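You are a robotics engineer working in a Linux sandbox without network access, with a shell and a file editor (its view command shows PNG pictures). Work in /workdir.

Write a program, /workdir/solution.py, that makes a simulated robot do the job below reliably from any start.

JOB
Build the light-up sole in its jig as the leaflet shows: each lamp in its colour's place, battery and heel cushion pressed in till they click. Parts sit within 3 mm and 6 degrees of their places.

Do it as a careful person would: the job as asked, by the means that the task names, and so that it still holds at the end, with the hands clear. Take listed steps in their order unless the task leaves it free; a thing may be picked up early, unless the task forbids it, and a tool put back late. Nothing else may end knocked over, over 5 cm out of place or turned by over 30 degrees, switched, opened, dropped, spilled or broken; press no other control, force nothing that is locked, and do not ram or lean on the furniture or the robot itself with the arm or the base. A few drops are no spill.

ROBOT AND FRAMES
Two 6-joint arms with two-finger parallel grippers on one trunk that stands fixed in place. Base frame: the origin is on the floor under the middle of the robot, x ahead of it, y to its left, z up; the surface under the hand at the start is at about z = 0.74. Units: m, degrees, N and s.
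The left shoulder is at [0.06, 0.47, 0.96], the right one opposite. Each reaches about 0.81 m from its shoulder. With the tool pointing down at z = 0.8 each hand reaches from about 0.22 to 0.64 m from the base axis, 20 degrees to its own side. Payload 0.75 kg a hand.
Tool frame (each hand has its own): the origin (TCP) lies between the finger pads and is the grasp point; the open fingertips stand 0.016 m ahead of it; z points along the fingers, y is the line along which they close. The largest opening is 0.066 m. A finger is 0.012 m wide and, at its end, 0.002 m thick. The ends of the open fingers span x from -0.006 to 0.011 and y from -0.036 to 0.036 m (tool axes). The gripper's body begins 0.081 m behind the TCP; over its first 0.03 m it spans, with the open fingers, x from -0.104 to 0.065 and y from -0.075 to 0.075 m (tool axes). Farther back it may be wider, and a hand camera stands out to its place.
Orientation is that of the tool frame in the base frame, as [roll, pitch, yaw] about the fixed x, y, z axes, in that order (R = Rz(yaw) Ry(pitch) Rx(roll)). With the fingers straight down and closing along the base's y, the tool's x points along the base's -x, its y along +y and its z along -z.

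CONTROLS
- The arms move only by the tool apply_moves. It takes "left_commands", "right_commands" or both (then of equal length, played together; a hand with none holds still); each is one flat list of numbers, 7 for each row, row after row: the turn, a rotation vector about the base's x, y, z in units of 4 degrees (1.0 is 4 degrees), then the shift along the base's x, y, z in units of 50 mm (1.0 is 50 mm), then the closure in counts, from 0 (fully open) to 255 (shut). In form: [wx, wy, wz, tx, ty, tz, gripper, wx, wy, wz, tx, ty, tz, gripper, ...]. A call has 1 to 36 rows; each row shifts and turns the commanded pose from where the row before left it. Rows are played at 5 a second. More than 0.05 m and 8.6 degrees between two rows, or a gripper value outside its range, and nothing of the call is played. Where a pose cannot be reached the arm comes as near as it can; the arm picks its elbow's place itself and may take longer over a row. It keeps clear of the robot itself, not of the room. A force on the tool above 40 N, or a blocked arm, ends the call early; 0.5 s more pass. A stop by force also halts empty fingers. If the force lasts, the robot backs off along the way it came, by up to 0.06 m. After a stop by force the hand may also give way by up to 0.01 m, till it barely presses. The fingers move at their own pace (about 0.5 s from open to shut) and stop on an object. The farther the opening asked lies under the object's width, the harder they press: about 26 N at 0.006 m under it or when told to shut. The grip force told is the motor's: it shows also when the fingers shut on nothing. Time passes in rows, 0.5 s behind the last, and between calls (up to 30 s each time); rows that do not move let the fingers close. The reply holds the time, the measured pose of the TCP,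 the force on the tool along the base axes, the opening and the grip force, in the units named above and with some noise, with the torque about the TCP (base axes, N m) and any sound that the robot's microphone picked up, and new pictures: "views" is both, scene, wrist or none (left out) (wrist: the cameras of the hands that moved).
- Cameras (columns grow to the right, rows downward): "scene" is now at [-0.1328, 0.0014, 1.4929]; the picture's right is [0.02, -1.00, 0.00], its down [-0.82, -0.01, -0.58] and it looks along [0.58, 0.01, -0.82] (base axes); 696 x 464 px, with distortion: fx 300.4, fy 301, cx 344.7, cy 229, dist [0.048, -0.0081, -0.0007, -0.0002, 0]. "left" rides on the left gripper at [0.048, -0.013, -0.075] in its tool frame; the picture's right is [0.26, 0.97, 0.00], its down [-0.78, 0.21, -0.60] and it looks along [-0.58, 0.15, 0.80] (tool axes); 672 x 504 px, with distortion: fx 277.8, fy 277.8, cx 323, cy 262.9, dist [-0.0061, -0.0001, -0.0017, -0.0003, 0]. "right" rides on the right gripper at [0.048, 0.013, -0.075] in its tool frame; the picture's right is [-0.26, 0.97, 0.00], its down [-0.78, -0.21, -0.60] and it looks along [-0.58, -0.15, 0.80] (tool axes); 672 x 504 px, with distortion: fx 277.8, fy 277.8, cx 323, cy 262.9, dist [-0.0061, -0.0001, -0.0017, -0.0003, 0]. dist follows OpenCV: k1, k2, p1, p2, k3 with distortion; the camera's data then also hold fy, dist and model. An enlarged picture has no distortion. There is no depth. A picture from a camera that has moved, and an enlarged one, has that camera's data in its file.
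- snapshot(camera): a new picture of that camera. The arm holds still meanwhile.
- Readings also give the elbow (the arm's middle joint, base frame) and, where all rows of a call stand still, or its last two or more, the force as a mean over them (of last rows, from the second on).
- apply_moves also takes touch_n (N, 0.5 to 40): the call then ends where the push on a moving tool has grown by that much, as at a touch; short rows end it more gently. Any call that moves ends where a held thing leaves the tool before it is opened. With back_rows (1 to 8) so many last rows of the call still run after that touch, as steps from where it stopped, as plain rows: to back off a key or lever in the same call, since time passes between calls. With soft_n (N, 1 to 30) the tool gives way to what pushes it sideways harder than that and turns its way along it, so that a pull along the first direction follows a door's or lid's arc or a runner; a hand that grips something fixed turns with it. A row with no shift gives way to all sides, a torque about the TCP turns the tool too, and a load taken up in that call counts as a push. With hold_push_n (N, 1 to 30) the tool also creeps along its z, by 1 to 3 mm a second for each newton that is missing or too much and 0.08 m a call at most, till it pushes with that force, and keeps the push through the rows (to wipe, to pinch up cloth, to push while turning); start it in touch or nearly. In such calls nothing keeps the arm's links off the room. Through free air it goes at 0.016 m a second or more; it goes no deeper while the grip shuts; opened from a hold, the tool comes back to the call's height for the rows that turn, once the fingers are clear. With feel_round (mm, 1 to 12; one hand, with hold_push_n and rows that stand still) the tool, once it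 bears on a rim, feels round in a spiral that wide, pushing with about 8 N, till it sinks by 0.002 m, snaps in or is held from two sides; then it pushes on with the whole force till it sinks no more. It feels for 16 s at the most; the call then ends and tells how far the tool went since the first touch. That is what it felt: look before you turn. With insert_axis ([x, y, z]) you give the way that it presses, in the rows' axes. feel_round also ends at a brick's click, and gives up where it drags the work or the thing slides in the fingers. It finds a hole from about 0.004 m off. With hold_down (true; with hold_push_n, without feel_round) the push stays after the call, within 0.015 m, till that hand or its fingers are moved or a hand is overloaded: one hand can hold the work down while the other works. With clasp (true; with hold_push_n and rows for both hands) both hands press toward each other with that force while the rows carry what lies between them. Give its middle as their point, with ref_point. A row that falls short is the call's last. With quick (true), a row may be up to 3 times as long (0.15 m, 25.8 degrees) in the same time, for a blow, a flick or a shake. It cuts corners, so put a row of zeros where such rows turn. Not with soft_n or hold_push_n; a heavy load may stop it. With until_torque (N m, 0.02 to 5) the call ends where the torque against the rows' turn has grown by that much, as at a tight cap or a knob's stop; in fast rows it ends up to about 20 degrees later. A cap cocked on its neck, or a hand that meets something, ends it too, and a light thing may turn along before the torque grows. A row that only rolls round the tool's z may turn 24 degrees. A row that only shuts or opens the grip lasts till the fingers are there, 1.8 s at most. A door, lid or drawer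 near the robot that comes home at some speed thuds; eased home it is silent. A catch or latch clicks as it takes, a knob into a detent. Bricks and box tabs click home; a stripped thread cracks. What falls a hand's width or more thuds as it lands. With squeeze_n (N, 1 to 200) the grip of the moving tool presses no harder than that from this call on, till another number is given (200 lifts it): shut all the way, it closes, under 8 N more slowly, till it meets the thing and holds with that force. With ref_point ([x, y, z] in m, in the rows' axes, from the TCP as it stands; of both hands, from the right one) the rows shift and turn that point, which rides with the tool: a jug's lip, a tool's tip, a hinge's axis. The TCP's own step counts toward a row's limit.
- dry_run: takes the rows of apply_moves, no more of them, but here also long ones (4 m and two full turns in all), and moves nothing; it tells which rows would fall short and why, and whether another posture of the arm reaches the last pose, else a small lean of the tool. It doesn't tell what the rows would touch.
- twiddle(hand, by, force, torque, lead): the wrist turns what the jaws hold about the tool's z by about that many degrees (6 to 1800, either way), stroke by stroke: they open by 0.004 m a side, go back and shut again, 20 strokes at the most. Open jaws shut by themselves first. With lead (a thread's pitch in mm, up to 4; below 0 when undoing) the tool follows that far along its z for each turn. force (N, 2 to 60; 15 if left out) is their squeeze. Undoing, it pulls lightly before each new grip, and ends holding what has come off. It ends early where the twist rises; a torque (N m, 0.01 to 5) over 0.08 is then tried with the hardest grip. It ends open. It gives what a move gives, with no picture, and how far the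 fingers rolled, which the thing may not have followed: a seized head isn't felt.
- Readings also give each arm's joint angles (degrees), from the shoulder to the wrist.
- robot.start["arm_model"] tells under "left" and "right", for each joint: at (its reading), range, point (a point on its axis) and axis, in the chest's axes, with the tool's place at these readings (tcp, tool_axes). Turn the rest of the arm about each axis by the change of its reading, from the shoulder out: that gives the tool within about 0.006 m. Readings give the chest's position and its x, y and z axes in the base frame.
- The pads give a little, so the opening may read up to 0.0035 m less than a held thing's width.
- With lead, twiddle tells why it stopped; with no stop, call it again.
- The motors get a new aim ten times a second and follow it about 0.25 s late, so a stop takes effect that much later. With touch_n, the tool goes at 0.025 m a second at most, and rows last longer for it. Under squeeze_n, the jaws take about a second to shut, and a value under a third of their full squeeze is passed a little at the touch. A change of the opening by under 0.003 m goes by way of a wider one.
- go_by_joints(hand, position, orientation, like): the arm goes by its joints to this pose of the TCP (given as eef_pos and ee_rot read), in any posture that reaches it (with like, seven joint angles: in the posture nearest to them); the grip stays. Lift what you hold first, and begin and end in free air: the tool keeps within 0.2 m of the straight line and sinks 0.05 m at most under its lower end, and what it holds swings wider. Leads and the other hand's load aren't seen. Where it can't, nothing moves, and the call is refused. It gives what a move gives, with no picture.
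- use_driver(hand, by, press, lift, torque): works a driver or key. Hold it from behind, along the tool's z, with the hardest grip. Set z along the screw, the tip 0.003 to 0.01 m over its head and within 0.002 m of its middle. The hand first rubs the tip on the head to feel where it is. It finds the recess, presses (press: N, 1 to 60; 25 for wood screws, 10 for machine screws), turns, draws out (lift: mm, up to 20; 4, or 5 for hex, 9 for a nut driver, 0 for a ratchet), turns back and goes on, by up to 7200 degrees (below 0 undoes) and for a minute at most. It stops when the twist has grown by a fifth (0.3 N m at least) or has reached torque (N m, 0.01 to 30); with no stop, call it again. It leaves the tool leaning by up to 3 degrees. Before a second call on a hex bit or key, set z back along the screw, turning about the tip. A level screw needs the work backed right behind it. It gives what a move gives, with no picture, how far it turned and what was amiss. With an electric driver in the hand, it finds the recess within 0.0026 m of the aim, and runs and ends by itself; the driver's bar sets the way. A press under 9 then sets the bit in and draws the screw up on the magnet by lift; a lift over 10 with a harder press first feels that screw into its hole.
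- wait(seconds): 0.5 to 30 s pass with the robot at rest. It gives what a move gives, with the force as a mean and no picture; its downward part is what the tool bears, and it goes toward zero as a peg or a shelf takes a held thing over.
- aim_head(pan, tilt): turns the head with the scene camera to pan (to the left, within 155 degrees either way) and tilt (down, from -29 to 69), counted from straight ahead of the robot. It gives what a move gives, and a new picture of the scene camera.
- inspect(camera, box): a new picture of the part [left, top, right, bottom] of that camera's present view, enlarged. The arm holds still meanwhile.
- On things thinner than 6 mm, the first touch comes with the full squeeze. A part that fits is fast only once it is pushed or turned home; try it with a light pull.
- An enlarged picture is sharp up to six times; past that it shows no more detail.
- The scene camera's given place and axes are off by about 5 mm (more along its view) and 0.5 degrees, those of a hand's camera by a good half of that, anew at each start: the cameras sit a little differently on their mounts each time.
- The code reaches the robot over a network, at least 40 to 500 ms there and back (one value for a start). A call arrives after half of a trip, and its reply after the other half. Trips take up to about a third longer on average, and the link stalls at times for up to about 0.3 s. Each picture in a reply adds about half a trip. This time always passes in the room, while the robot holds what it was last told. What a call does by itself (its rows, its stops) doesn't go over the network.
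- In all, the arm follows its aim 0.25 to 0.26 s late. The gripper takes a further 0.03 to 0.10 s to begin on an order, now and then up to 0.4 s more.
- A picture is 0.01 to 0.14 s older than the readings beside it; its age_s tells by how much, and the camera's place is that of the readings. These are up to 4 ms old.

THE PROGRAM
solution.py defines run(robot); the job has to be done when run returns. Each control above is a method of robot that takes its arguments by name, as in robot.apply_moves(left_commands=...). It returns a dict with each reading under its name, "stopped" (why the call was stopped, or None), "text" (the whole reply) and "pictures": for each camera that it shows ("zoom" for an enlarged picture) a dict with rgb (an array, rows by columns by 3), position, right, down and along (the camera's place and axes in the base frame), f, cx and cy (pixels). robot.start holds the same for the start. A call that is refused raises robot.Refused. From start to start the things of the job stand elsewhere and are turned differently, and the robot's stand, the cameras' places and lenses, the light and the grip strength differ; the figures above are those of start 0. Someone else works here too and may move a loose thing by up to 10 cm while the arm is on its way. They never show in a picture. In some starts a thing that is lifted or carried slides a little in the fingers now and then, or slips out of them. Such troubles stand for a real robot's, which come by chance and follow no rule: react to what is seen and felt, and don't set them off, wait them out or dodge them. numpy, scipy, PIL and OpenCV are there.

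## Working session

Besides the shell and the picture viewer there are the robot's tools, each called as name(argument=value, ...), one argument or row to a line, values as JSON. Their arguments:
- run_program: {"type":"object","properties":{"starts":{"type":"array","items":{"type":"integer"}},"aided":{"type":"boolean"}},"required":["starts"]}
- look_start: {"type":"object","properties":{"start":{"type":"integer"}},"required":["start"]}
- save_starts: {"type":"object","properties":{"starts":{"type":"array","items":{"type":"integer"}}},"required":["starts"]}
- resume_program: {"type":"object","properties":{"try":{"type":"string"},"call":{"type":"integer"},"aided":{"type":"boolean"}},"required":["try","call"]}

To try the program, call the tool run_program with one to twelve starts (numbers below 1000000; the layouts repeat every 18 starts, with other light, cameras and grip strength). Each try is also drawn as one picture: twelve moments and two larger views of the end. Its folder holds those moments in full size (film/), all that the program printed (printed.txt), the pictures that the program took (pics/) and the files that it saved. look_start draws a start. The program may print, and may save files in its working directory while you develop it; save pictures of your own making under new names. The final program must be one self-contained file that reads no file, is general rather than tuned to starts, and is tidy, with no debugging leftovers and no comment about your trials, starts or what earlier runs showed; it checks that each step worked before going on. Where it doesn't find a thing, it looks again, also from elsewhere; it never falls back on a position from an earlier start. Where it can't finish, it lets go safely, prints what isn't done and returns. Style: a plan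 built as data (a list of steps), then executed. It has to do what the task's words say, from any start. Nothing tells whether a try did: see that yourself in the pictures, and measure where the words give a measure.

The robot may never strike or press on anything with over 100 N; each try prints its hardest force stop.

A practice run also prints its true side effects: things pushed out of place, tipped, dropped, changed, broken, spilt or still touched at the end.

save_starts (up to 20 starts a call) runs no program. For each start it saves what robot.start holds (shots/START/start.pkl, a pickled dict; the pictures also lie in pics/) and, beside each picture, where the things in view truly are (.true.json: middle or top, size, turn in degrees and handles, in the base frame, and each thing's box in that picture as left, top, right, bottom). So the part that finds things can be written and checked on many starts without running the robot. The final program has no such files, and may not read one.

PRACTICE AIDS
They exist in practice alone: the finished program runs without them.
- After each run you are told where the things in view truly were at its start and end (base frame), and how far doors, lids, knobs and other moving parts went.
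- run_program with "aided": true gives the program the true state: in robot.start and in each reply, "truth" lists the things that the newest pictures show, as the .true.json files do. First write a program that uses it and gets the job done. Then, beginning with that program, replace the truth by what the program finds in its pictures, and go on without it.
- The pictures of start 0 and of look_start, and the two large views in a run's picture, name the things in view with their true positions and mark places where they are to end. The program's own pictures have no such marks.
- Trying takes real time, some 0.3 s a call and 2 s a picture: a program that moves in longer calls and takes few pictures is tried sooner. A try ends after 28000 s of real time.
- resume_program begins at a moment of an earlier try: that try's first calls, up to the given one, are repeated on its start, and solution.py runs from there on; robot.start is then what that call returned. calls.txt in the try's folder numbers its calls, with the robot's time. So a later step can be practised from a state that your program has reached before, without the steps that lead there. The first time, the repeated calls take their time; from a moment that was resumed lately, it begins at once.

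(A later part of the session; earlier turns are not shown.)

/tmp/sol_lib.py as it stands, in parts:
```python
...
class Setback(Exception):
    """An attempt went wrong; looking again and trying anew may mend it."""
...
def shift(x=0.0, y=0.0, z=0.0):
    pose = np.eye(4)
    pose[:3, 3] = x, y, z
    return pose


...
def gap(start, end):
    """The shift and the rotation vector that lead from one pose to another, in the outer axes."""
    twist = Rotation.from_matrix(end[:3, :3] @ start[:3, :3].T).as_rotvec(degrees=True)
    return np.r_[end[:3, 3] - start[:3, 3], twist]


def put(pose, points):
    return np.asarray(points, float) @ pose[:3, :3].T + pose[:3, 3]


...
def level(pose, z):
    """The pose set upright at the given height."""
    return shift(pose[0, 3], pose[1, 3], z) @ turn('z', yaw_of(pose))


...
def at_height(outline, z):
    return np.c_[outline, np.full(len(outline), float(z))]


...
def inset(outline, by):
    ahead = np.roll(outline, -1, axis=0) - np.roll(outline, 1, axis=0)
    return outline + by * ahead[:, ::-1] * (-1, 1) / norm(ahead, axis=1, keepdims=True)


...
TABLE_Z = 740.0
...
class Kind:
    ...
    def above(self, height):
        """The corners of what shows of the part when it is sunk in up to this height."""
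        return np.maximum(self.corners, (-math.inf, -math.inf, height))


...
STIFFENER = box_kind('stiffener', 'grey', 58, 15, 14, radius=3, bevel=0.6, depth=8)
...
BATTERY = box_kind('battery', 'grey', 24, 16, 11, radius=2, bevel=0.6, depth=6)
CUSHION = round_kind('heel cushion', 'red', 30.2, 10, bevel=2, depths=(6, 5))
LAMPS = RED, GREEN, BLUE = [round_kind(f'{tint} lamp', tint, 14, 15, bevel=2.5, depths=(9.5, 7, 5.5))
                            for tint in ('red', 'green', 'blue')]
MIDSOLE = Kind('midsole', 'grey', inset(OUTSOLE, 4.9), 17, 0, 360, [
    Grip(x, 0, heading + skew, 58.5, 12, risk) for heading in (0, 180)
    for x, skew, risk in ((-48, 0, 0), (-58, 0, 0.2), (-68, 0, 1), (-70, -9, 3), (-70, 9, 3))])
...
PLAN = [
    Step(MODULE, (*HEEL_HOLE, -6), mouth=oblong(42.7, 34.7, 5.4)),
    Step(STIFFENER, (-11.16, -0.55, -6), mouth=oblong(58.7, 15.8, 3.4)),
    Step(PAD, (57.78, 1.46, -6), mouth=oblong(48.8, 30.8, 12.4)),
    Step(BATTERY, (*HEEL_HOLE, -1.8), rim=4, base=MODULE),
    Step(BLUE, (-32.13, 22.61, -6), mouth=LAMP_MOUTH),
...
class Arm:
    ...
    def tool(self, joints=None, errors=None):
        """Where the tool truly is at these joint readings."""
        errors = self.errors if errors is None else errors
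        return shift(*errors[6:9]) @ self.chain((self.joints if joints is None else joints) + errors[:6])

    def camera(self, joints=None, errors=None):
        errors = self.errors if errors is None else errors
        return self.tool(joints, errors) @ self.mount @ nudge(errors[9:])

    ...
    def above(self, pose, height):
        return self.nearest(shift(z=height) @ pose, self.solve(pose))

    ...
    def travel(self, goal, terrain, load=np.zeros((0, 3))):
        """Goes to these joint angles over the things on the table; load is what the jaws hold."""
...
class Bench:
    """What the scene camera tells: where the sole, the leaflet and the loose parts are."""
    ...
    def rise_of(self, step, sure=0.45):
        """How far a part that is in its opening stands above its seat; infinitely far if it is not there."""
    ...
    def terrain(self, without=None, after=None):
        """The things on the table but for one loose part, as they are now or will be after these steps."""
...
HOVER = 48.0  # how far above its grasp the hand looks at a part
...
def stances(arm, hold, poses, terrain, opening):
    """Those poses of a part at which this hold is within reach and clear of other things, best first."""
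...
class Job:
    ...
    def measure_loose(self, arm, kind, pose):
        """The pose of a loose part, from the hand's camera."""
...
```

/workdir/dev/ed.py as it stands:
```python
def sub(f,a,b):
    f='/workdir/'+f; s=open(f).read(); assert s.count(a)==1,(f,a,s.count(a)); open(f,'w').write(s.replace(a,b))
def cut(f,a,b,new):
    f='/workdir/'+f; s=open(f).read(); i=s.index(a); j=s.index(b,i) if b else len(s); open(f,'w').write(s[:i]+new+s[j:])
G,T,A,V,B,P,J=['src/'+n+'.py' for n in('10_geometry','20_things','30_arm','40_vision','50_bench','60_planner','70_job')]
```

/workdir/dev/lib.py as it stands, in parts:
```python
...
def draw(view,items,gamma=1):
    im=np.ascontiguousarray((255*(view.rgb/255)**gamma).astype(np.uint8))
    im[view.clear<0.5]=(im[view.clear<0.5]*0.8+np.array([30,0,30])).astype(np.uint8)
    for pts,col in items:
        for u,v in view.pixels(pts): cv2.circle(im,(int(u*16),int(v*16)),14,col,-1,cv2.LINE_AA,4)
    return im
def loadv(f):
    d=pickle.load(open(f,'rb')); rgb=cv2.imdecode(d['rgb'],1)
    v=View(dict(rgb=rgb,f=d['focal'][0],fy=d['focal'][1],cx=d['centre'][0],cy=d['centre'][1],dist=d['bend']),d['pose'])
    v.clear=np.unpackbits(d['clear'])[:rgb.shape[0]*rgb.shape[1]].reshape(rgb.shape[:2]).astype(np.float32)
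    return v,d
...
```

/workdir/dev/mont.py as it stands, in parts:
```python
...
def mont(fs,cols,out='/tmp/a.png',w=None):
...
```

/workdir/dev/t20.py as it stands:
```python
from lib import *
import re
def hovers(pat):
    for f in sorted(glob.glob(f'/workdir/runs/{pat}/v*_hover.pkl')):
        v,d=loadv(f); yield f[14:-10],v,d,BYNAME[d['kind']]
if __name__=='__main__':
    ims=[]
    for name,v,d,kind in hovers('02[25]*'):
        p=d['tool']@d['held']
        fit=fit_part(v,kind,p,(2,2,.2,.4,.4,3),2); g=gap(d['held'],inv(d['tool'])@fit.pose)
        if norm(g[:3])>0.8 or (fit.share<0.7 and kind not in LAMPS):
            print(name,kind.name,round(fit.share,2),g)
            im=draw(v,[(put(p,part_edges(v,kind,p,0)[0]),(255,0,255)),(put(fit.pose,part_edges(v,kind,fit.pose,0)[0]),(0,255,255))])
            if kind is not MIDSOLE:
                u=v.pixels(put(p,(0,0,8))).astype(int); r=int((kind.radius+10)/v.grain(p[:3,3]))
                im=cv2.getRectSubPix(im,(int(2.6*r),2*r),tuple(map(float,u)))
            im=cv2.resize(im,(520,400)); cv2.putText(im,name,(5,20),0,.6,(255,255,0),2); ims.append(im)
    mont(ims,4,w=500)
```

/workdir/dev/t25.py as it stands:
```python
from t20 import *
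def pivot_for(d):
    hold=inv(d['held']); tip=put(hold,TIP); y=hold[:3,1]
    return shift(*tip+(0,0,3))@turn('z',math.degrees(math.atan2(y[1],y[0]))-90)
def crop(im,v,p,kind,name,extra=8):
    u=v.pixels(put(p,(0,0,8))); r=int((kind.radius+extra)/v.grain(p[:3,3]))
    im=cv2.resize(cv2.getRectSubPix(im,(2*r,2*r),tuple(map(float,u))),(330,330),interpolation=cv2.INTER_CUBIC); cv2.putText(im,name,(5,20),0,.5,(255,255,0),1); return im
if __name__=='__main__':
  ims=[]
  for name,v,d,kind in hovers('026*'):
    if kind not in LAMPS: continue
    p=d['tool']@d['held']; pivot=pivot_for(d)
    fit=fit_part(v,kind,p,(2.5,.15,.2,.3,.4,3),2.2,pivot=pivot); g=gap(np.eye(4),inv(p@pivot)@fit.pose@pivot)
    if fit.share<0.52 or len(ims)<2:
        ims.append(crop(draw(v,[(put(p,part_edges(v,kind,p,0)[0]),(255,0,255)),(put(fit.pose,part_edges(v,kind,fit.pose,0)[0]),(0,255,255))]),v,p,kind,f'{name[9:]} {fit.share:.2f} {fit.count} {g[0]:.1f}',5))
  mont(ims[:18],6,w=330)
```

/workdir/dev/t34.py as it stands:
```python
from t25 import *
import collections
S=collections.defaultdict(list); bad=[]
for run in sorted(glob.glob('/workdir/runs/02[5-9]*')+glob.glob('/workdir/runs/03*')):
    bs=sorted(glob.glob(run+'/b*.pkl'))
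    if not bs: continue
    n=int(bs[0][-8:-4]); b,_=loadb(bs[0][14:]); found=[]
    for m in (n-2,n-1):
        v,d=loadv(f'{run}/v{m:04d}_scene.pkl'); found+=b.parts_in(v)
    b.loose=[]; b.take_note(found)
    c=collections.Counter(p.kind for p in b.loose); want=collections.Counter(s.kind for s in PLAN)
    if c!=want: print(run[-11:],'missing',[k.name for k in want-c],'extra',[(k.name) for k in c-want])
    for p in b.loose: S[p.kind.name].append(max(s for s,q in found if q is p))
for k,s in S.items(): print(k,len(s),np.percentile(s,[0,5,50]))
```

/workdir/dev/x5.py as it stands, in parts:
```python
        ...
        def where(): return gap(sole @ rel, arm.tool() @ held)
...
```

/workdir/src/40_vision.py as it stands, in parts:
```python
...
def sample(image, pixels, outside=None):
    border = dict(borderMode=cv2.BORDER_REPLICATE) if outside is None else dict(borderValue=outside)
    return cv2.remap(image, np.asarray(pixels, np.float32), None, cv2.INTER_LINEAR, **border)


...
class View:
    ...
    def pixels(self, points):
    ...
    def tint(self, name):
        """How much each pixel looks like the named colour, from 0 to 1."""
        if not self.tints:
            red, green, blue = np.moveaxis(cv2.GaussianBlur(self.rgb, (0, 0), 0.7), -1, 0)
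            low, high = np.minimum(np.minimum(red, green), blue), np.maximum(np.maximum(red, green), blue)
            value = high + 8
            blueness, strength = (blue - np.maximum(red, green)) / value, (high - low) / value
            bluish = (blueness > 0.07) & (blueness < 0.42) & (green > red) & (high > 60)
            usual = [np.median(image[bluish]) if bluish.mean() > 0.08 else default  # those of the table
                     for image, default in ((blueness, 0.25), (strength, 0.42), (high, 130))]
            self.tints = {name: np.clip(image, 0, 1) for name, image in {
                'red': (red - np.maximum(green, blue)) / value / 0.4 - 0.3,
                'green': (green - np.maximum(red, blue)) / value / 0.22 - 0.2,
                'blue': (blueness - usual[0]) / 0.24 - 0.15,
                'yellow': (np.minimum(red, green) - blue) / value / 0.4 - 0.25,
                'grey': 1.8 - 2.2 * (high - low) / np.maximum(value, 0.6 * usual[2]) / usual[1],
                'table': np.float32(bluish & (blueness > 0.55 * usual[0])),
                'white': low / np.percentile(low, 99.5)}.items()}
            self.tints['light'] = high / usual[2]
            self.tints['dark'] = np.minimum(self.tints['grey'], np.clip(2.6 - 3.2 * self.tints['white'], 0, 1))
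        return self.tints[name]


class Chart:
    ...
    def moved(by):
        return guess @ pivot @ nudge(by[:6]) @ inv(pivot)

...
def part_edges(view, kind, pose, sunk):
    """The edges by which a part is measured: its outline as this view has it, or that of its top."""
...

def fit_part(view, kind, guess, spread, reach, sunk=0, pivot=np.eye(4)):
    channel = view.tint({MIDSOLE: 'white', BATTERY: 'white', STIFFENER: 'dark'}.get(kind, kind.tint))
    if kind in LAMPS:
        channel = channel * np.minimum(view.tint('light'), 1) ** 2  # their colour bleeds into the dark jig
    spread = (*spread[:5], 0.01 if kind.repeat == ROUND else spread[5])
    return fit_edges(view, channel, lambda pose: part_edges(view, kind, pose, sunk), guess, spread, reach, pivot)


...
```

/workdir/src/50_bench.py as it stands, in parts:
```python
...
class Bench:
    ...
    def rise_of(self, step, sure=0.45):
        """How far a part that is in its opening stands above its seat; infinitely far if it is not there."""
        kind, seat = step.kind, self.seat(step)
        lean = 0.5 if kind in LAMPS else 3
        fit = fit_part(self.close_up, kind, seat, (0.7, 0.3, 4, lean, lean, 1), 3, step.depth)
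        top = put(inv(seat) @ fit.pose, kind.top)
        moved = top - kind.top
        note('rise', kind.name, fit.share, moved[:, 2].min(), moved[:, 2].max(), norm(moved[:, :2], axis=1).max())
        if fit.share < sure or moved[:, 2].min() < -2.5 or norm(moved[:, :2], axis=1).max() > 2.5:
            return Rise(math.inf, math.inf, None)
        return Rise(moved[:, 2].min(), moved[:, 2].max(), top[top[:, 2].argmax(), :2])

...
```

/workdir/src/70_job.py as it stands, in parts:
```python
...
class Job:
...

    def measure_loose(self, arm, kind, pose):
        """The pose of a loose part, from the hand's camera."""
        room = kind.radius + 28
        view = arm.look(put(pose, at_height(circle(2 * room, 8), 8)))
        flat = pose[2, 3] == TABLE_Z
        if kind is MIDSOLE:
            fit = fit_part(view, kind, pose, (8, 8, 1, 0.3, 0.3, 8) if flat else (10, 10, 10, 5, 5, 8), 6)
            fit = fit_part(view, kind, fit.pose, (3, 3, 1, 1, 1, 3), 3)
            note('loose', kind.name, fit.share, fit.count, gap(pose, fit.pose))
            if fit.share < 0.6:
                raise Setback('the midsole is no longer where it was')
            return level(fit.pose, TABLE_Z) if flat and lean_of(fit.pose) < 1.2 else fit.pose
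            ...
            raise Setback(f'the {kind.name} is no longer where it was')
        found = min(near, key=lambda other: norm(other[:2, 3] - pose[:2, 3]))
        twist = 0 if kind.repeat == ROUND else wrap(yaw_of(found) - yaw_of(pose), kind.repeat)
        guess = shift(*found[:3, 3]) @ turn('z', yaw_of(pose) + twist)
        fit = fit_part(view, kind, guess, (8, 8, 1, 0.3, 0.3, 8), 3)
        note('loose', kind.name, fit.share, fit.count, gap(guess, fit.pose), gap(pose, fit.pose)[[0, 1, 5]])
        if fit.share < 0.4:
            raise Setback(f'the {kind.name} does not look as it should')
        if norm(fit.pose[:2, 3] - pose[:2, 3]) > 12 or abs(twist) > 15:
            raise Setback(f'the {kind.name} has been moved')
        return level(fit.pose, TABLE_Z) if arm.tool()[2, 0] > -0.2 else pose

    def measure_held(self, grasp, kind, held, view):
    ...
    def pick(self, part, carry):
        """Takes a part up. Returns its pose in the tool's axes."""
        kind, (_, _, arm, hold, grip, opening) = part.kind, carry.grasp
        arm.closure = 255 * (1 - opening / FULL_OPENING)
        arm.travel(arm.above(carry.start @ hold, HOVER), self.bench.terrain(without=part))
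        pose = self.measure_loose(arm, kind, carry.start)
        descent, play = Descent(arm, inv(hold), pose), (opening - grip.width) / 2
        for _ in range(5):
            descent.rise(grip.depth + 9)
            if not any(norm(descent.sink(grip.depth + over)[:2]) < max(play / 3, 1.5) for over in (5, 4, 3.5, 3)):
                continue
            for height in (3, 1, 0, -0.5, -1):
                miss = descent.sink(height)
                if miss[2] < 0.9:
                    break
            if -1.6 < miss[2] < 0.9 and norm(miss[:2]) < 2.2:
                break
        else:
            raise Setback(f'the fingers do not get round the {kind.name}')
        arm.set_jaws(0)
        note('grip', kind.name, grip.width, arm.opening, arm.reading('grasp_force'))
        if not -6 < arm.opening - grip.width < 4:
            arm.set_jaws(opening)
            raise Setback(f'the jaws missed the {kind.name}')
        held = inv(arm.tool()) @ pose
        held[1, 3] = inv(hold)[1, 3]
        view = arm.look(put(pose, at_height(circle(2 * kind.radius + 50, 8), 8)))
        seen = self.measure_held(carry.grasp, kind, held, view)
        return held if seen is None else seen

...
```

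```bash
cd /workdir/dev; python3 - <<'EOF'
from ed import *
cut(V,"            self.tints = {name: np.clip(image, 0, 1) for name, image in {","        return self.tints[name]",'''            grey = 1.8 - 2.2 * (high - low) / np.maximum(value, 0.6 * usual[2]) / usual[1]
            whitest = np.percentile(low, 99.5)
            self.tints = {name: np.clip(image, 0, 1) for name, image in {
                'red': (red - np.maximum(green, blue)) / value / 0.4 - 0.3,
                'green': (green - np.maximum(red, blue)) / value / 0.22 - 0.2,
                'blue': (blueness - usual[0]) / 0.24 - 0.15,
                'yellow': (np.minimum(red, green) - blue) / value / 0.4 - 0.25,
                'grey': grey,
                'dark': np.minimum(grey, 2.6 - 3.2 * low / max(whitest, 1.4 * usual[2])),
                'white': low / whitest,
                'table': np.float32(bluish & (blueness > 0.55 * usual[0]))}.items()}
            self.tints['light'] = high / usual[2]
''')
sub(J,'''    def measure_loose(self, arm, kind, pose):
        """The pose of a loose part, from the hand's camera."""
        room = kind.radius + 28
''','''    def measure_loose(self, arm, kind, pose):
        """The pose of a loose part that is thought to lie here, from the hand's camera."""
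        room = kind.radius + 28
''')
sub(J,'''        if norm(fit.pose[:2, 3] - pose[:2, 3]) > 12 or abs(twist) > 15:
            raise Setback(f'the {kind.name} has been moved')
        return level(fit.pose, TABLE_Z) if arm.tool()[2, 0] > -0.2 else pose
''','''        camera_under = arm.tool()[2, 0] < -0.2  # it then sees too flat to better the scene camera
        return pose if camera_under and norm(gap(pose, fit.pose)[[0, 1, 5]]) < 12 else level(fit.pose, TABLE_Z)
''')
sub(J,'''        arm.travel(arm.above(carry.start @ hold, HOVER), self.bench.terrain(without=part))
        pose = self.measure_loose(arm, kind, carry.start)
''','''        terrain = self.bench.terrain(without=part)
        arm.travel(arm.above(carry.start @ hold, HOVER), terrain)
        pose = self.measure_loose(arm, kind, carry.start)
        if norm(gap(carry.start, pose)[[0, 1, 5]]) > 10 and not stances(arm, hold, [pose], terrain, opening):
            raise Setback(f'the {kind.name} has been moved')
''')
EOF
cat > t37.py <<'EOF'
from t25 import *
import collections
R=collections.defaultdict(list)
for run in sorted(glob.glob('/workdir/runs/02[678]*')):
  seen=set()
  for f in sorted(glob.glob(run+'/v*_check.pkl')):
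    d=pickle.load(open(f,'rb'))
    if d['done'] not in (1,4,10) or d['done'] in seen: continue
    seen.add(d['done']); v,d=loadv(f); b=Bench.__new__(Bench); b.close_up=v; b.sole=d['sole']
    for i,s in enumerate(PLAN[:10]):
        if i!=1 and i<4: continue
        kind,seat=s.kind,b.seat(s); lean=.5 if kind in LAMPS else 3
        fit=fit_part(v,kind,seat,(0.7,0.3,4,lean,lean,1),3,s.depth); r=b.rise_of(s)
        R[(kind.name,i<d['done'])].append((fit.share,min(r.low,99),min(r.high,99)))
for k in sorted(R): r=np.array(R[k]); print(k,len(r),'share',np.percentile(r[:,0],[0,50,100]),'low',np.percentile(r[:,1],[0,50,100]),'high',np.percentile(r[:,2],[0,50,100]))
EOF
python3 t37.py; python3 t34.py | grep -E 'missing|stiff|batt|red'
```

```text
('blue lamp', False) 144 share [0. 0. 0.] low [99. 99. 99.] high [99. 99. 99.]
('blue lamp', True) 72 share [0.78 1.   1.  ] low [-0.33  0.16  0.82] high [-0.27  0.21  0.85]
('green lamp', False) 144 share [0. 0. 0.] low [99. 99. 99.] high [99. 99. 99.]
('green lamp', True) 72 share [0.93 1.   1.  ] low [-0.44  0.08  0.52] high [-0.43  0.09  0.54]
('red lamp', False) 144 share [0.07 0.1  0.21] low [99. 99. 99.] high [99. 99. 99.]
('red lamp', True) 72 share [0.88 1.   1.  ] low [-0.2   0.12  0.69] high [-0.15  0.17  0.74]
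('stiffener', False) 36 share [0.14 0.51 0.85] low [99. 99. 99.] high [99. 99. 99.]
('stiffener', True) 72 share [0.89 0.95 1.  ] low [-2.1  -0.6   0.14] high [-0.57 -0.05  1.68]
stiffener 48 [0.79 0.8  0.89]
red lamp 96 [0.72 0.76 0.82]
battery 48 [0.74 0.76 0.82]
```

```bash
cd /workdir/dev; cat > t38.py <<'EOF'
from t25 import *
import collections,re
old=[]
for f in glob.glob('/workdir/runs/02[678]*/notes.txt'):
    on=False
    for l in open(f):
        w=l.split()
        if 'DONE stiffener' in l: on=True
        if on and 'rise stiffener' in l: old.append(list(map(float,w[3:7])))
print('old',np.percentile(old,[0,1,50,99,100],axis=0))
rows=[]; s=PLAN[1]; kind=s.kind
for run in sorted(glob.glob('/workdir/runs/02[678]*')):
  seen=set()
  for f in sorted(glob.glob(run+'/v*_check.pkl')):
    d=pickle.load(open(f,'rb'))
    if d['done'] not in (1,2,4,7,10) or d['done'] in seen: continue
    seen.add(d['done']); v,d=loadv(f); seat=d['sole']@shift(*s.seat)
    fit=fit_part(v,kind,seat,(0.7,0.3,4,3,3,1),3,s.depth); m=put(inv(seat)@fit.pose,kind.top)-kind.top
    rows.append((d['done']>1,fit.share,m[:,2].min(),m[:,2].max(),norm(m[:,:2],axis=1).max(),f,fit.pose))
for on in (True,False): print(on,np.percentile([r[1:5] for r in rows if r[0]==on],[0,1,50,99,100],axis=0))
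ims=[]
for r in sorted([r for r in rows if r[0]],key=lambda r:r[2])[:2]+sorted([r for r in rows if r[0]],key=lambda r:-r[3])[:1]+sorted([r for r in rows if not r[0]],key=lambda r:-r[2])[:1]:
    v,d=loadv(r[5]); p=r[6]; print(r[5][14:],np.array(r[1:5]))
    ims+=[crop(draw(v,[(put(p,part_edges(v,kind,p,6)[0])[::3],(0,255,255))]),v,p,kind,'',6),crop(np.dstack([(v.tint('dark')*255).astype(np.uint8)]*3),v,p,kind,'',6)]
mont(ims,4,w=400)
EOF
python3 t38.py
```

```text
old [[ 0.88 -2.42 -0.65  0.07]
 [ 0.89 -1.89 -0.57  0.15]
 [ 0.94 -0.53  0.01  0.63]
 [ 1.    0.05  1.64  1.65]
 [ 1.    0.13  1.82  1.88]]
True [[ 0.87 -2.42 -0.57  0.1 ]
 [ 0.89 -2.15 -0.56  0.16]
 [ 0.95 -0.59 -0.05  0.67]
 [ 0.99  0.04  1.59  1.63]
 [ 1.    0.14  1.79  1.88]]
False [[  0.14 -12.96  -7.41   0.08]
 [  0.15 -12.94  -7.39   0.1 ]
 [  0.51  -7.52  -6.32   1.1 ]
 [  0.85  -2.36   3.24   7.24]
 [  0.85  -0.2    3.55   7.24]]
028_start70/v0103_check.pkl [ 0.96 -2.42 -0.56  1.58]
028_start70/v0276_check.pkl [ 0.96 -2.18 -0.29  1.38]
027_start56/v0279_check.pkl [ 0.95 -0.45  1.79  1.88]
026_start41/v0094_check.pkl [ 0.14 -0.2   2.62  0.86]
```

View /tmp/a.png

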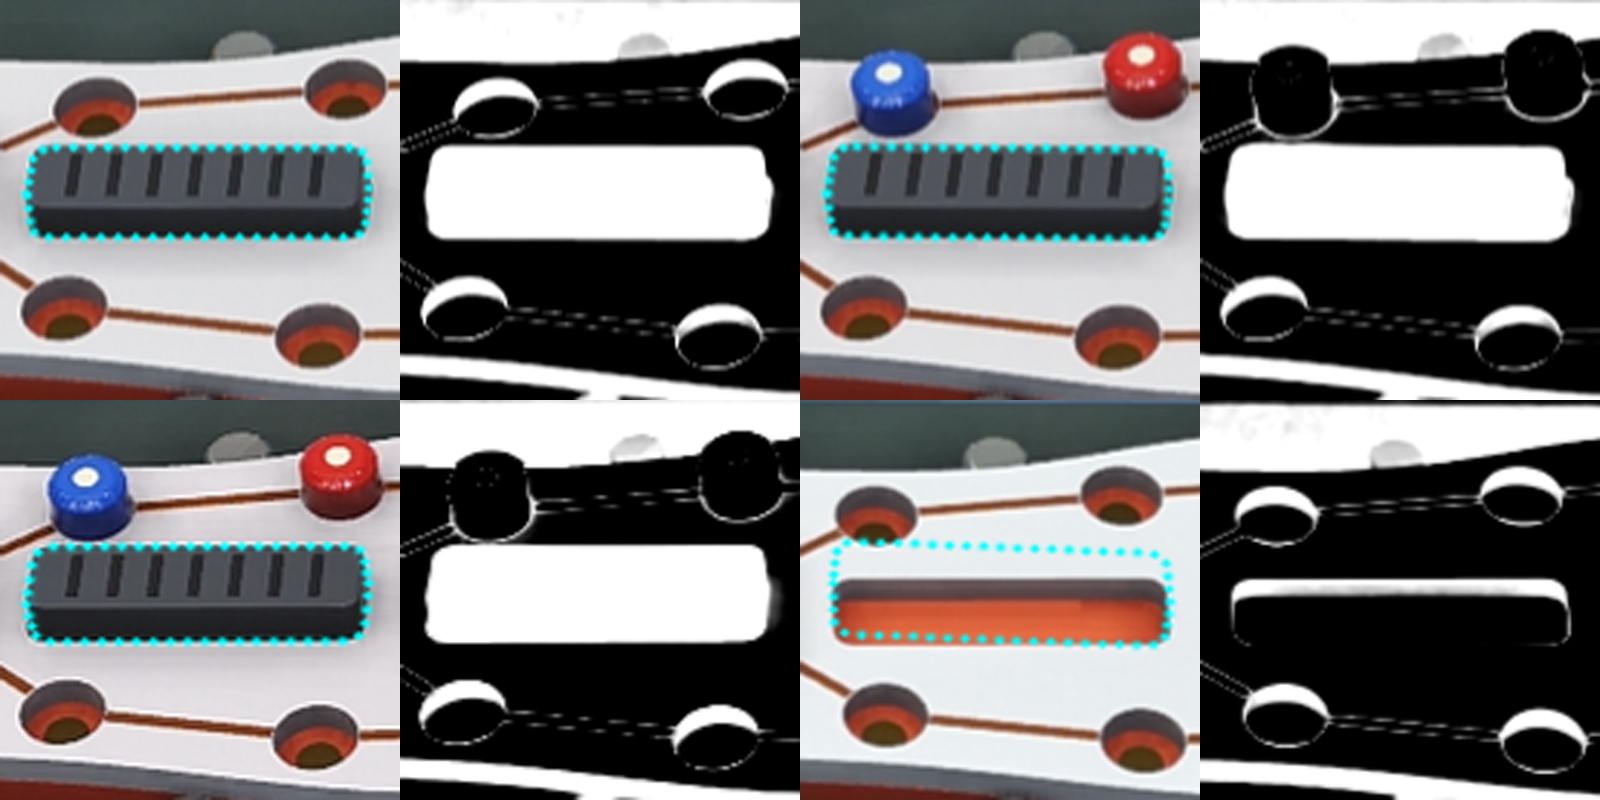

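```bash
cd /workdir/dev; python3 - <<'EOF'
from ed import *
sub(B,"""        lean = 0.5 if kind in LAMPS else 3
        fit = fit_part(self.close_up, kind, seat, (0.7, 0.3, 4, lean, lean, 1), 3, step.depth)
""","""        leans = np.where(np.ptp(kind.outline, axis=0)[::-1] > 20, 3, 0.4)  # a narrow part cannot lean much
        fit = fit_part(self.close_up, kind, seat, (0.7, 0.3, 4, *leans, 1), 3, step.depth)
""")
sub(B,"if fit.share < sure or moved[:, 2].min() < -2.5 or","if fit.share < sure or moved[:, 2].mean() < -3 or")
EOF
cat > t39.py <<'EOF'
from t25 import *
import collections
R=collections.defaultdict(list)
for run in sorted(glob.glob('/workdir/runs/02[5678]*')):
  fs=sorted(glob.glob(run+'/v*_check.pkl')); dn=[pickle.load(open(f,'rb'))['done'] for f in fs]
  for j,f in enumerate(fs):
    k=dn[j]; first=j==0 or dn[j-1]!=k; last=j==len(fs)-1 or dn[j+1]!=k
    if not(first or last) or k>11: continue
    if j==len(fs)-1 and k<11: continue
    v,d=loadv(f); s=PLAN[k]; kind,seat=s.kind,d['sole']@shift(*s.seat)
    leans=np.where(np.ptp(kind.outline,axis=0)[::-1]>20,3,.4)
    fit=fit_part(v,kind,seat,(0.7,0.3,4,*leans,1),3,s.depth); m=put(inv(seat)@fit.pose,kind.top)-kind.top
    R[(kind.name,'seated' if last else 'empty')].append((fit.share,m[:,2].mean(),m[:,2].min(),m[:,2].max(),norm(m[:,:2],axis=1).max()))
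for k in sorted(R):
    r=np.array(R[k])
    if k[1]=='seated': print(k,len(r),'share>',r[:,0].min().round(2),'mean',r[:,1].min().round(1),r[:,1].max().round(1),'high<',r[:,3].max().round(1),'xy<',r[:,4].max().round(1))
    else:
        c=r[(r[:,1]>-4)&(r[:,4]<3.2)]; print(k,len(r),'near misses',c[np.argsort(-c[:,0])][:2].round(1).tolist())
EOF
python3 t39.py
```

```text
('battery', 'empty') 47 near misses [[0.2, -2.2, -2.2, -2.1, 0.1], [0.2, -2.2, -2.2, -2.2, 0.0]]
('battery', 'seated') 47 share> 1.0 mean -1.0 0.1 high< 0.2 xy< 0.7
('blue lamp', 'empty') 94 near misses [[0.0, 0.0, 0.0, 0.0, 0.0], [0.0, 0.0, 0.0, 0.0, 0.0]]
('blue lamp', 'seated') 94 share> 0.77 mean -0.4 0.8 high< 0.8 xy< 0.5
('flasher module', 'empty') 48 near misses [[0.0, 0.0, 0.0, 0.0, 0.0], [0.0, 0.0, 0.0, 0.0, 0.0]]
('flasher module', 'seated') 48 share> 0.97 mean -0.3 0.6 high< 1.0 xy< 0.8
('forefoot pad', 'empty') 47 near misses [[0.4, 4.7, 1.9, 7.6, 3.2], [0.4, 4.8, 2.0, 7.6, 3.1]]
('forefoot pad', 'seated') 47 share> 0.99 mean -0.7 0.2 high< 0.7 xy< 0.8
('green lamp', 'empty') 95 near misses [[1.0, -0.3, -0.3, -0.3, 0.3], [0.0, 0.0, 0.0, 0.0, 0.0]]
('green lamp', 'seated') 94 share> 0.9 mean -0.4 0.5 high< 0.5 xy< 0.6
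('heel cushion', 'empty') 44 near misses [[0.0, 0.0, 0.0, 0.0, 0.0], [0.0, 0.0, 0.0, 0.0, 0.0]]
('heel cushion', 'seated') 44 share> 1.0 mean -1.8 0.5 high< 0.6 xy< 1.5
('midsole', 'empty') 44 near misses []
('midsole', 'seated') 45 share> 0.34 mean -8.3 0.7 high< 1.0 xy< 6.0
('red lamp', 'empty') 94 near misses [[0.2, -1.7, -1.7, -1.7, 1.1], [0.2, -2.5, -2.5, -2.5, 0.7]]
('red lamp', 'seated') 94 share> 0.8 mean -0.4 0.8 high< 0.8 xy< 0.5
('stiffener', 'empty') 48 near misses [[0.5, -0.7, -0.8, -0.7, 0.2], [0.2, -2.6, -7.0, 1.7, 1.7]]
('stiffener', 'seated') 47 share> 0.9 mean -0.7 -0.0 high< 0.3 xy< 0.6
```

```bash
cd /workdir/dev; python3 - <<'EOF'
from ed import *
sub(V,"""def fit_part(view, kind, guess, spread, reach, sunk=0, pivot=np.eye(4)):
    channel = view.tint({MIDSOLE: 'white', BATTERY: 'white', STIFFENER: 'dark'}.get(kind, kind.tint))
""","""def colour_of(view, kind):
    return view.tint({MIDSOLE: 'white', BATTERY: 'white', STIFFENER: 'dark'}.get(kind, kind.tint))


def has_its_colour(view, kind, pose):
    \"\"\"Whether the picture has a part's colour where the upper part of it would be.\"\"\"
    points = np.vstack([kind.top * (0.7, 0.7, 1), at_height(inset(kind.outline, 1), kind.height - 2)])
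    return sample(colour_of(view, kind), view.pixels(put(pose, points))[None]).mean() > 0.4


def fit_part(view, kind, guess, spread, reach, sunk=0, pivot=np.eye(4)):
    channel = colour_of(view, kind)
""")
s=open('t39.py').read()
s=s.replace("norm(m[:,:2],axis=1).max()))","norm(m[:,:2],axis=1).max(),sample(colour_of(v,kind),v.pixels(put(fit.pose,np.vstack([kind.top*(.7,.7,1),at_height(inset(kind.outline,1),kind.height-2)])))[None]).mean()))")
s=s.replace("r[:,4].max().round(1))","r[:,4].max().round(1),'colour>',r[:,5].min().round(2))").replace("  fs=sorted","  if '025_start23' in run: continue\n  fs=sorted")
open('t39.py','w').write(s)
EOF
python3 t39.py
```

```text
('battery', 'empty') 46 near misses [[0.2, -2.1, -2.1, -2.1, 0.0, 0.1], [0.2, -2.2, -2.2, -2.2, 0.0, 0.1]]
('battery', 'seated') 46 share> 1.0 mean -1.0 0.1 high< 0.2 xy< 0.7 colour> 0.64
('blue lamp', 'empty') 92 near misses [[0.0, 0.0, 0.0, 0.0, 0.0, 0.0], [0.0, 0.0, 0.0, 0.0, 0.0, 0.0]]
('blue lamp', 'seated') 92 share> 0.77 mean -0.4 0.8 high< 0.8 xy< 0.5 colour> 0.79
('flasher module', 'empty') 47 near misses [[0.0, 0.0, 0.0, 0.0, 0.0, 0.0], [0.0, 0.0, 0.0, 0.0, 0.0, 0.0]]
('flasher module', 'seated') 47 share> 0.97 mean -0.3 0.6 high< 1.0 xy< 0.8 colour> 1.0
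('forefoot pad', 'empty') 46 near misses [[0.4, 4.7, 1.9, 7.6, 3.2, 0.1], [0.4, 4.8, 2.0, 7.6, 3.1, 0.1]]
('forefoot pad', 'seated') 46 share> 0.99 mean -0.7 0.2 high< 0.7 xy< 0.8 colour> 1.0
('green lamp', 'empty') 92 near misses [[0.0, 0.0, 0.0, 0.0, 0.0, 0.0], [0.0, 0.0, 0.0, 0.0, 0.0, 0.0]]
('green lamp', 'seated') 92 share> 0.9 mean -0.4 0.5 high< 0.5 xy< 0.6 colour> 1.0
('heel cushion', 'empty') 44 near misses [[0.0, 0.0, 0.0, 0.0, 0.0, 0.0], [0.0, 0.0, 0.0, 0.0, 0.0, 0.0]]
('heel cushion', 'seated') 44 share> 1.0 mean -1.8 0.5 high< 0.6 xy< 1.5 colour> 0.96
('midsole', 'empty') 44 near misses []
('midsole', 'seated') 44 share> 0.95 mean -0.9 0.7 high< 1.0 xy< 2.1 colour> 0.85
('red lamp', 'empty') 92 near misses [[0.2, -1.7, -1.7, -1.7, 1.5, 0.2], [0.2, -1.7, -1.7, -1.7, 1.1, 0.2]]
('red lamp', 'seated') 92 share> 0.8 mean -0.4 0.8 high< 0.8 xy< 0.5 colour> 0.97
('stiffener', 'empty') 47 near misses [[0.5, -0.7, -0.8, -0.7, 0.2, 0.0], [0.2, -2.6, -7.0, 1.7, 1.7, 0.1]]
('stiffener', 'seated') 46 share> 0.9 mean -0.7 -0.0 high< 0.3 xy< 0.6 colour> 0.84
```

```bash
cd /workdir/dev; python3 - <<'EOF'
from ed import *
sub(B,"""        if fit.share < sure or moved[:, 2].mean() < -3 or norm(moved[:, :2], axis=1).max() > 2.5:
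""","""        astray = norm(moved[:, :2], axis=1).max() > 2.5 + kind.radius / 100 or moved[:, 2].mean() < -3
        if astray or fit.share < sure or not has_its_colour(self.close_up, kind, fit.pose):
""")
EOF
cd ..; ls start0 start0/pics shots/0 shots/0/pics; python3 -c "
import json,glob
d=json.load(open(glob.glob('shots/0/pics/*scene*.true.json')[0]))
for t in (d if isinstance(d,list) else d.get('things',d)): print(t)
" | cut -c1-400
```

```text
shots/0:
pics
start.pkl

shots/0/pics:
000_left.json
000_left.png
000_left.true.json
000_right.json
000_right.png
000_right.true.json
000_scene.json
000_scene.png
000_scene.true.json

start0:
pics

start0/pics:
000_left.json
000_left.png
000_right.json
000_right.png
000_scene.json
000_scene.png
{'name': 'flasher module', 'centre': [0.403, 0.099, 0.745], 'size': [0.042, 0.034, 0.01], 'yaw': 72.0, 'tilt': 0, 'foot_top_z': [0.74, 0.75], 'box': [309, 216, 326, 230]}
{'name': 'sole stiffener', 'centre': [0.588, 0.345, 0.747], 'size': [0.058, 0.015, 0.014], 'yaw': 167.0, 'tilt': 0, 'foot_top_z': [0.74, 0.754], 'box': [242, 169, 255, 185]}
{'name': 'forefoot pad', 'centre': [0.655, 0.228, 0.747], 'size': [0.048, 0.03, 0.014], 'yaw': -148.0, 'tilt': 0, 'foot_top_z': [0.74, 0.754], 'box': [280, 157, 291, 169]}
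{'name': 'lamp capsule', 'centre': [0.352, -0.193, 0.747], 'size': [0.014, 0.014, 0.015], 'yaw': 78.0, 'tilt': 0, 'foot_top_z': [0.74, 0.755], 'box': [414, 235, 419, 242]}
{'name': 'lamp capsule', 'centre': [0.499, 0.051, 0.747], 'size': [0.014, 0.014, 0.015], 'yaw': 55.0, 'tilt': 0, 'foot_top_z': [0.74, 0.755], 'box': [333, 195, 337, 201]}
{'name': 'lamp capsule', 'centre': [0.535, -0.239, 0.747], 'size': [0.014, 0.014, 0.015], 'yaw': 109.0, 'tilt': 0, 'foot_top_z': [0.74, 0.755], 'box': [422, 188, 427, 194]}
{'name': 'lamp capsule', 'centre': [0.408, -0.029, 0.747], 'size': [0.014, 0.014, 0.015], 'yaw': 159.0, 'tilt': 0, 'foot_top_z': [0.74, 0.755], 'box': [357, 219, 362, 225]}
{'name': 'lamp capsule', 'centre': [0.459, -0.009, 0.747], 'size': [0.014, 0.014, 0.015], 'yaw': -132.0, 'tilt': 0, 'foot_top_z': [0.74, 0.755], 'box': [351, 206, 356, 211]}
{'name': 'lamp capsule', 'centre': [0.444, -0.084, 0.747], 'size': [0.014, 0.014, 0.015], 'yaw': -163.0, 'tilt': 0, 'foot_top_z': [0.74, 0.755], 'box': [375, 210, 380, 215]}
{'name': 'midsole', 'centre': [0.61, -0.269, 0.748], 'size': [0.204, 0.076, 0.017], 'yaw': -93.0, 'tilt': 0, 'foot_top_z': [0.74, 0.757], 'box': [400, 165, 462, 186]}
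{'name': 'flasher battery', 'centre': [0.526, 0.207, 0.745], 'size': [0.024, 0.016, 0.011], 'yaw': -64.0, 'tilt': 0, 'foot_top_z': [0.74, 0.751], 'box': [283, 188, 292, 195]}
{'name': 'heel cushion', 'centre': [0.482, 0.104, 0.745], 'size': [0.03, 0.03, 0.01], 'yaw': -2.0, 'tilt': 0, 'foot_top_z': [0.74, 0.75], 'box': [313, 199, 323, 207]}
{'name': 'outsole', 'centre': [0.605, 0.03, 0.755], 'size': [0.214, 0.086, 0.014], 'yaw': -90.0, 'tilt': 0, 'foot_top_z': [0.748, 0.762], 'box': [312, 164, 374, 184]}
```

View /workdir/runs/027_start58/film.png

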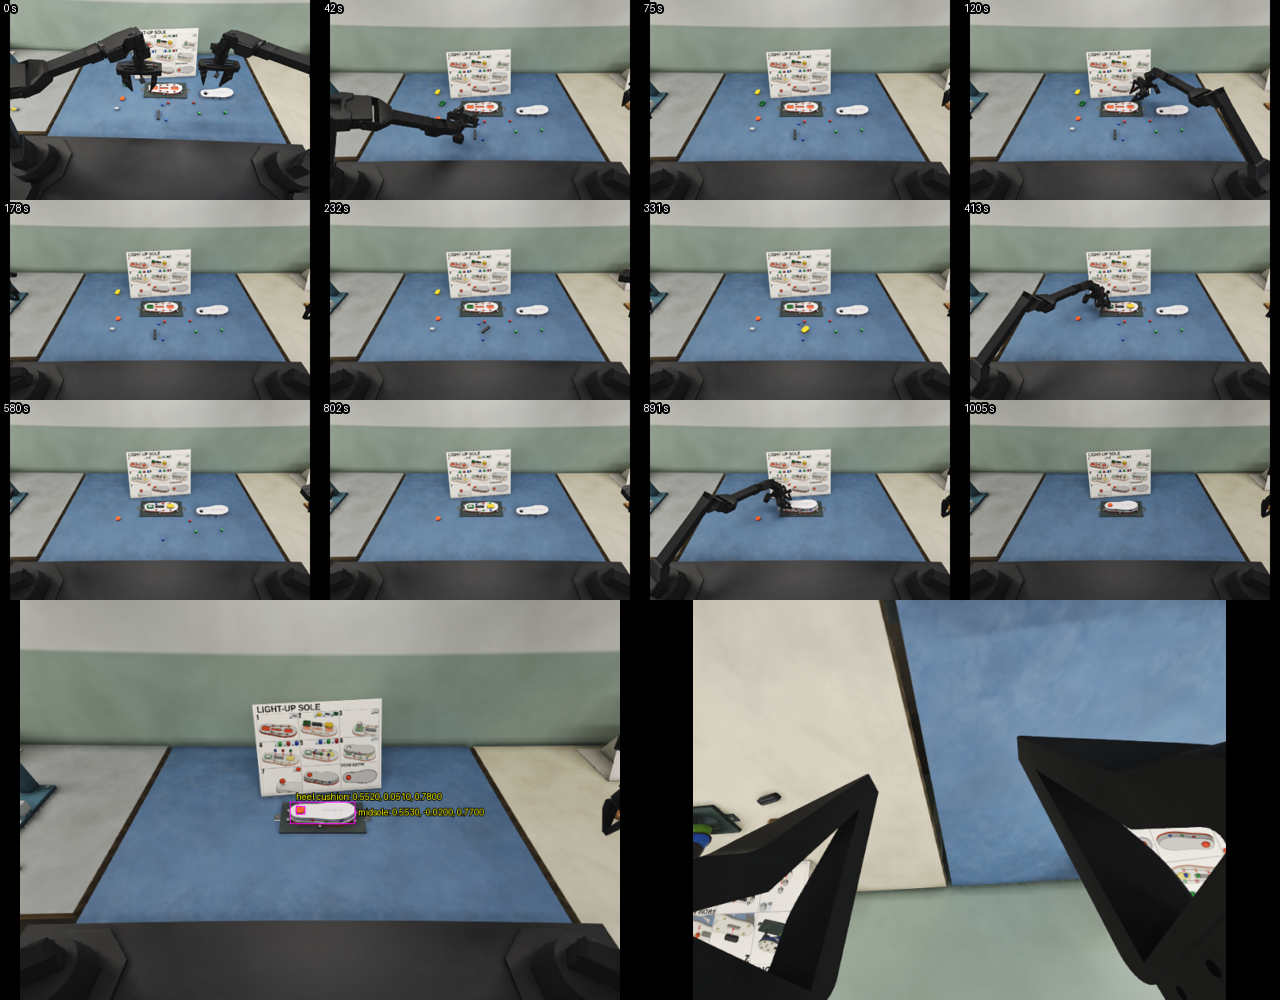

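```bash
cd /workdir/dev; cat > t40.py <<'EOF'
from t25 import *
rows=[]
for run in sorted(glob.glob('/workdir/runs/'+sys.argv[1])):
    bs=[pickle.load(open(f,'rb')) for f in sorted(glob.glob(run+'/b*.pkl'))]
    if len(bs[-1]['done'])<11: continue
    s0=bs[1]['sole']; s1=[b for b in bs if len(b['done'])==1][0]['sole']; s10=[b for b in bs if len(b['done'])==9][-1]['sole']
    v,d=loadv(sorted(glob.glob(run+'/v*_check.pkl'))[-1]); out=[*gap(np.eye(4),inv(s0)@s1)[[0,1]],*gap(np.eye(4),inv(s0)@s10)[[0,1,5]]]
    for st in PLAN[10:]:
        seat=s0@shift(*st.seat); fit=fit_part(v,st.kind,seat@shift(z=-0.3*(st.kind is CUSHION)),(3,3,.01,.01,.01,2),3,st.depth); g=gap(np.eye(4),inv(seat)@fit.pose)
        out+=list(g[[0,1,5]] if st.kind is MIDSOLE else g[:2])
    rows.append(out); print(run[-7:],np.array(out).round(1))
print(np.mean(rows,axis=0),np.std(rows,axis=0))
EOF
python3 t40.py '02[78]*'
```

```text
start55 [-0.  -0.3  0.2 -0.6 -0.3  1.3 -0.9  0.3  1.2 -0.8]
start56 [-0.3 -0.2  0.2 -0.7 -0.1 -0.5 -1.5  0.4 -0.4 -1.7]
start57 [-0.4  0.   0.4 -0.7 -0.  -0.3 -1.   0.1 -0.3 -0.8]
start58 [-0.5 -0.2  1.  -0.7  0.6  0.4 -1.6  0.9  0.5 -2.4]
start59 [-0.6  0.3  1.  -0.7  0.5  1.9 -1.1  0.6  1.9 -1.4]
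start60 [ 0.  -0.1 -0.9 -0.2 -0.3 -1.7 -0.7  0.2 -1.7 -0.7]
start61 [-0.3 -0.4  0.5 -0.6  0.2 -0.3 -1.1  1.2 -0.2 -2.3]
start62 [ 0.5 -0.3  0.5 -0.7  0.   0.2 -1.7  0.4  0.2 -1.9]
start63 [-0.7 -0.3 -0.8 -0.2 -0.1 -1.4 -1.  -0.3 -1.4 -0.3]
start64 [-0.3 -0.5  0.3 -0.5  0.   0.6 -1.1  0.6  0.7 -1.6]
start65 [-0.3 -0.5  1.  -0.6  0.5  0.1 -1.7  0.8  0.1 -2.3]
start66 [ 0.2  0.2  0.7 -0.7  0.3  0.8 -0.7  0.3  0.8 -0.7]
start67 [-0.3 -0.5  0.1 -0.6  0.3  1.1 -0.8  0.9  1.2 -1.6]
start68 [-0.4  0.   1.  -0.3  0.2  1.1 -1.1  0.6  1.1 -1.5]
start69 [ 0.1 -0.   0.8 -0.2 -0.1  1.  -0.7  0.1  0.9 -0.5]
start70 [-0.5 -0.  -0.8 -0.4 -0.5 -0.8 -1.8 -0.3 -0.8 -1.1]
start71 [ 0.   0.3  0.2 -0.4 -0.5  0.5 -0.3 -0.1  0.5  0.2]
start72 [ 0.6 -0.   0.8 -0.2 -0.   1.9 -0.   0.5  1.9 -0.2]
start73 [-0.5 -0.3 -0.4 -0.5 -0.8 -0.3 -1.  -0.1 -0.3 -0.6]
start74 [-0.5 -0.4  0.6 -0.7  0.2  0.6 -1.8  0.4  0.6 -1.9]
start75 [-0.4 -0.4  0.4 -0.6  0.  -0.1 -1.   0.7 -0.1 -1.6]
start76 [ 0.  -0.1  0.1 -0.5  0.   0.2  0.2  0.4  0.3  0.2]
start77 [ 1.1 -0.6  0.8 -0.6  0.5  1.5 -0.9  0.9  1.6 -1.6]
start78 [ 0.1 -0.1 -0.7 -0.3  0.2 -0.7 -0.2  0.1 -0.7  0.1]
[-0.14 -0.17  0.29 -0.51  0.03  0.3  -0.98  0.39  0.31 -1.13] [0.41 0.25 0.6  0.18 0.34 0.92 0.53 0.38 0.93 0.79]
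```

```bash
cd /workdir; ls; wc -l src/*; cat dev/build.py; ls runs 2>/dev/null | tail -5
```

```text
dev
pics
runs
shots
solution.py
src
start0
  128 src/10_geometry.py
  113 src/20_things.py
  330 src/30_arm.py
  345 src/40_vision.py
  164 src/50_bench.py
  181 src/60_planner.py
  368 src/70_job.py
 1629 total
"""Concatenate src into solution.py; with arguments, append dev files; without, strip the notes."""
import sys, glob, re
def text(extra=()):
    return ''.join(open(f).read() for f in sorted(glob.glob('/workdir/src/*.py')))+''.join('\n\n'+open(f).read() for f in extra)
if __name__=='__main__':
    t=text(sys.argv[1:])
    if len(sys.argv)==1: t=re.sub(r'^ +(note|_keep)\(.*\n','',t,flags=re.M)
    open('/workdir/solution.py','w').write(t); compile(t,'solution.py','exec'); print(t.count('\n'),'lines')
028_start74
028_start75
028_start76
028_start77
028_start78
```

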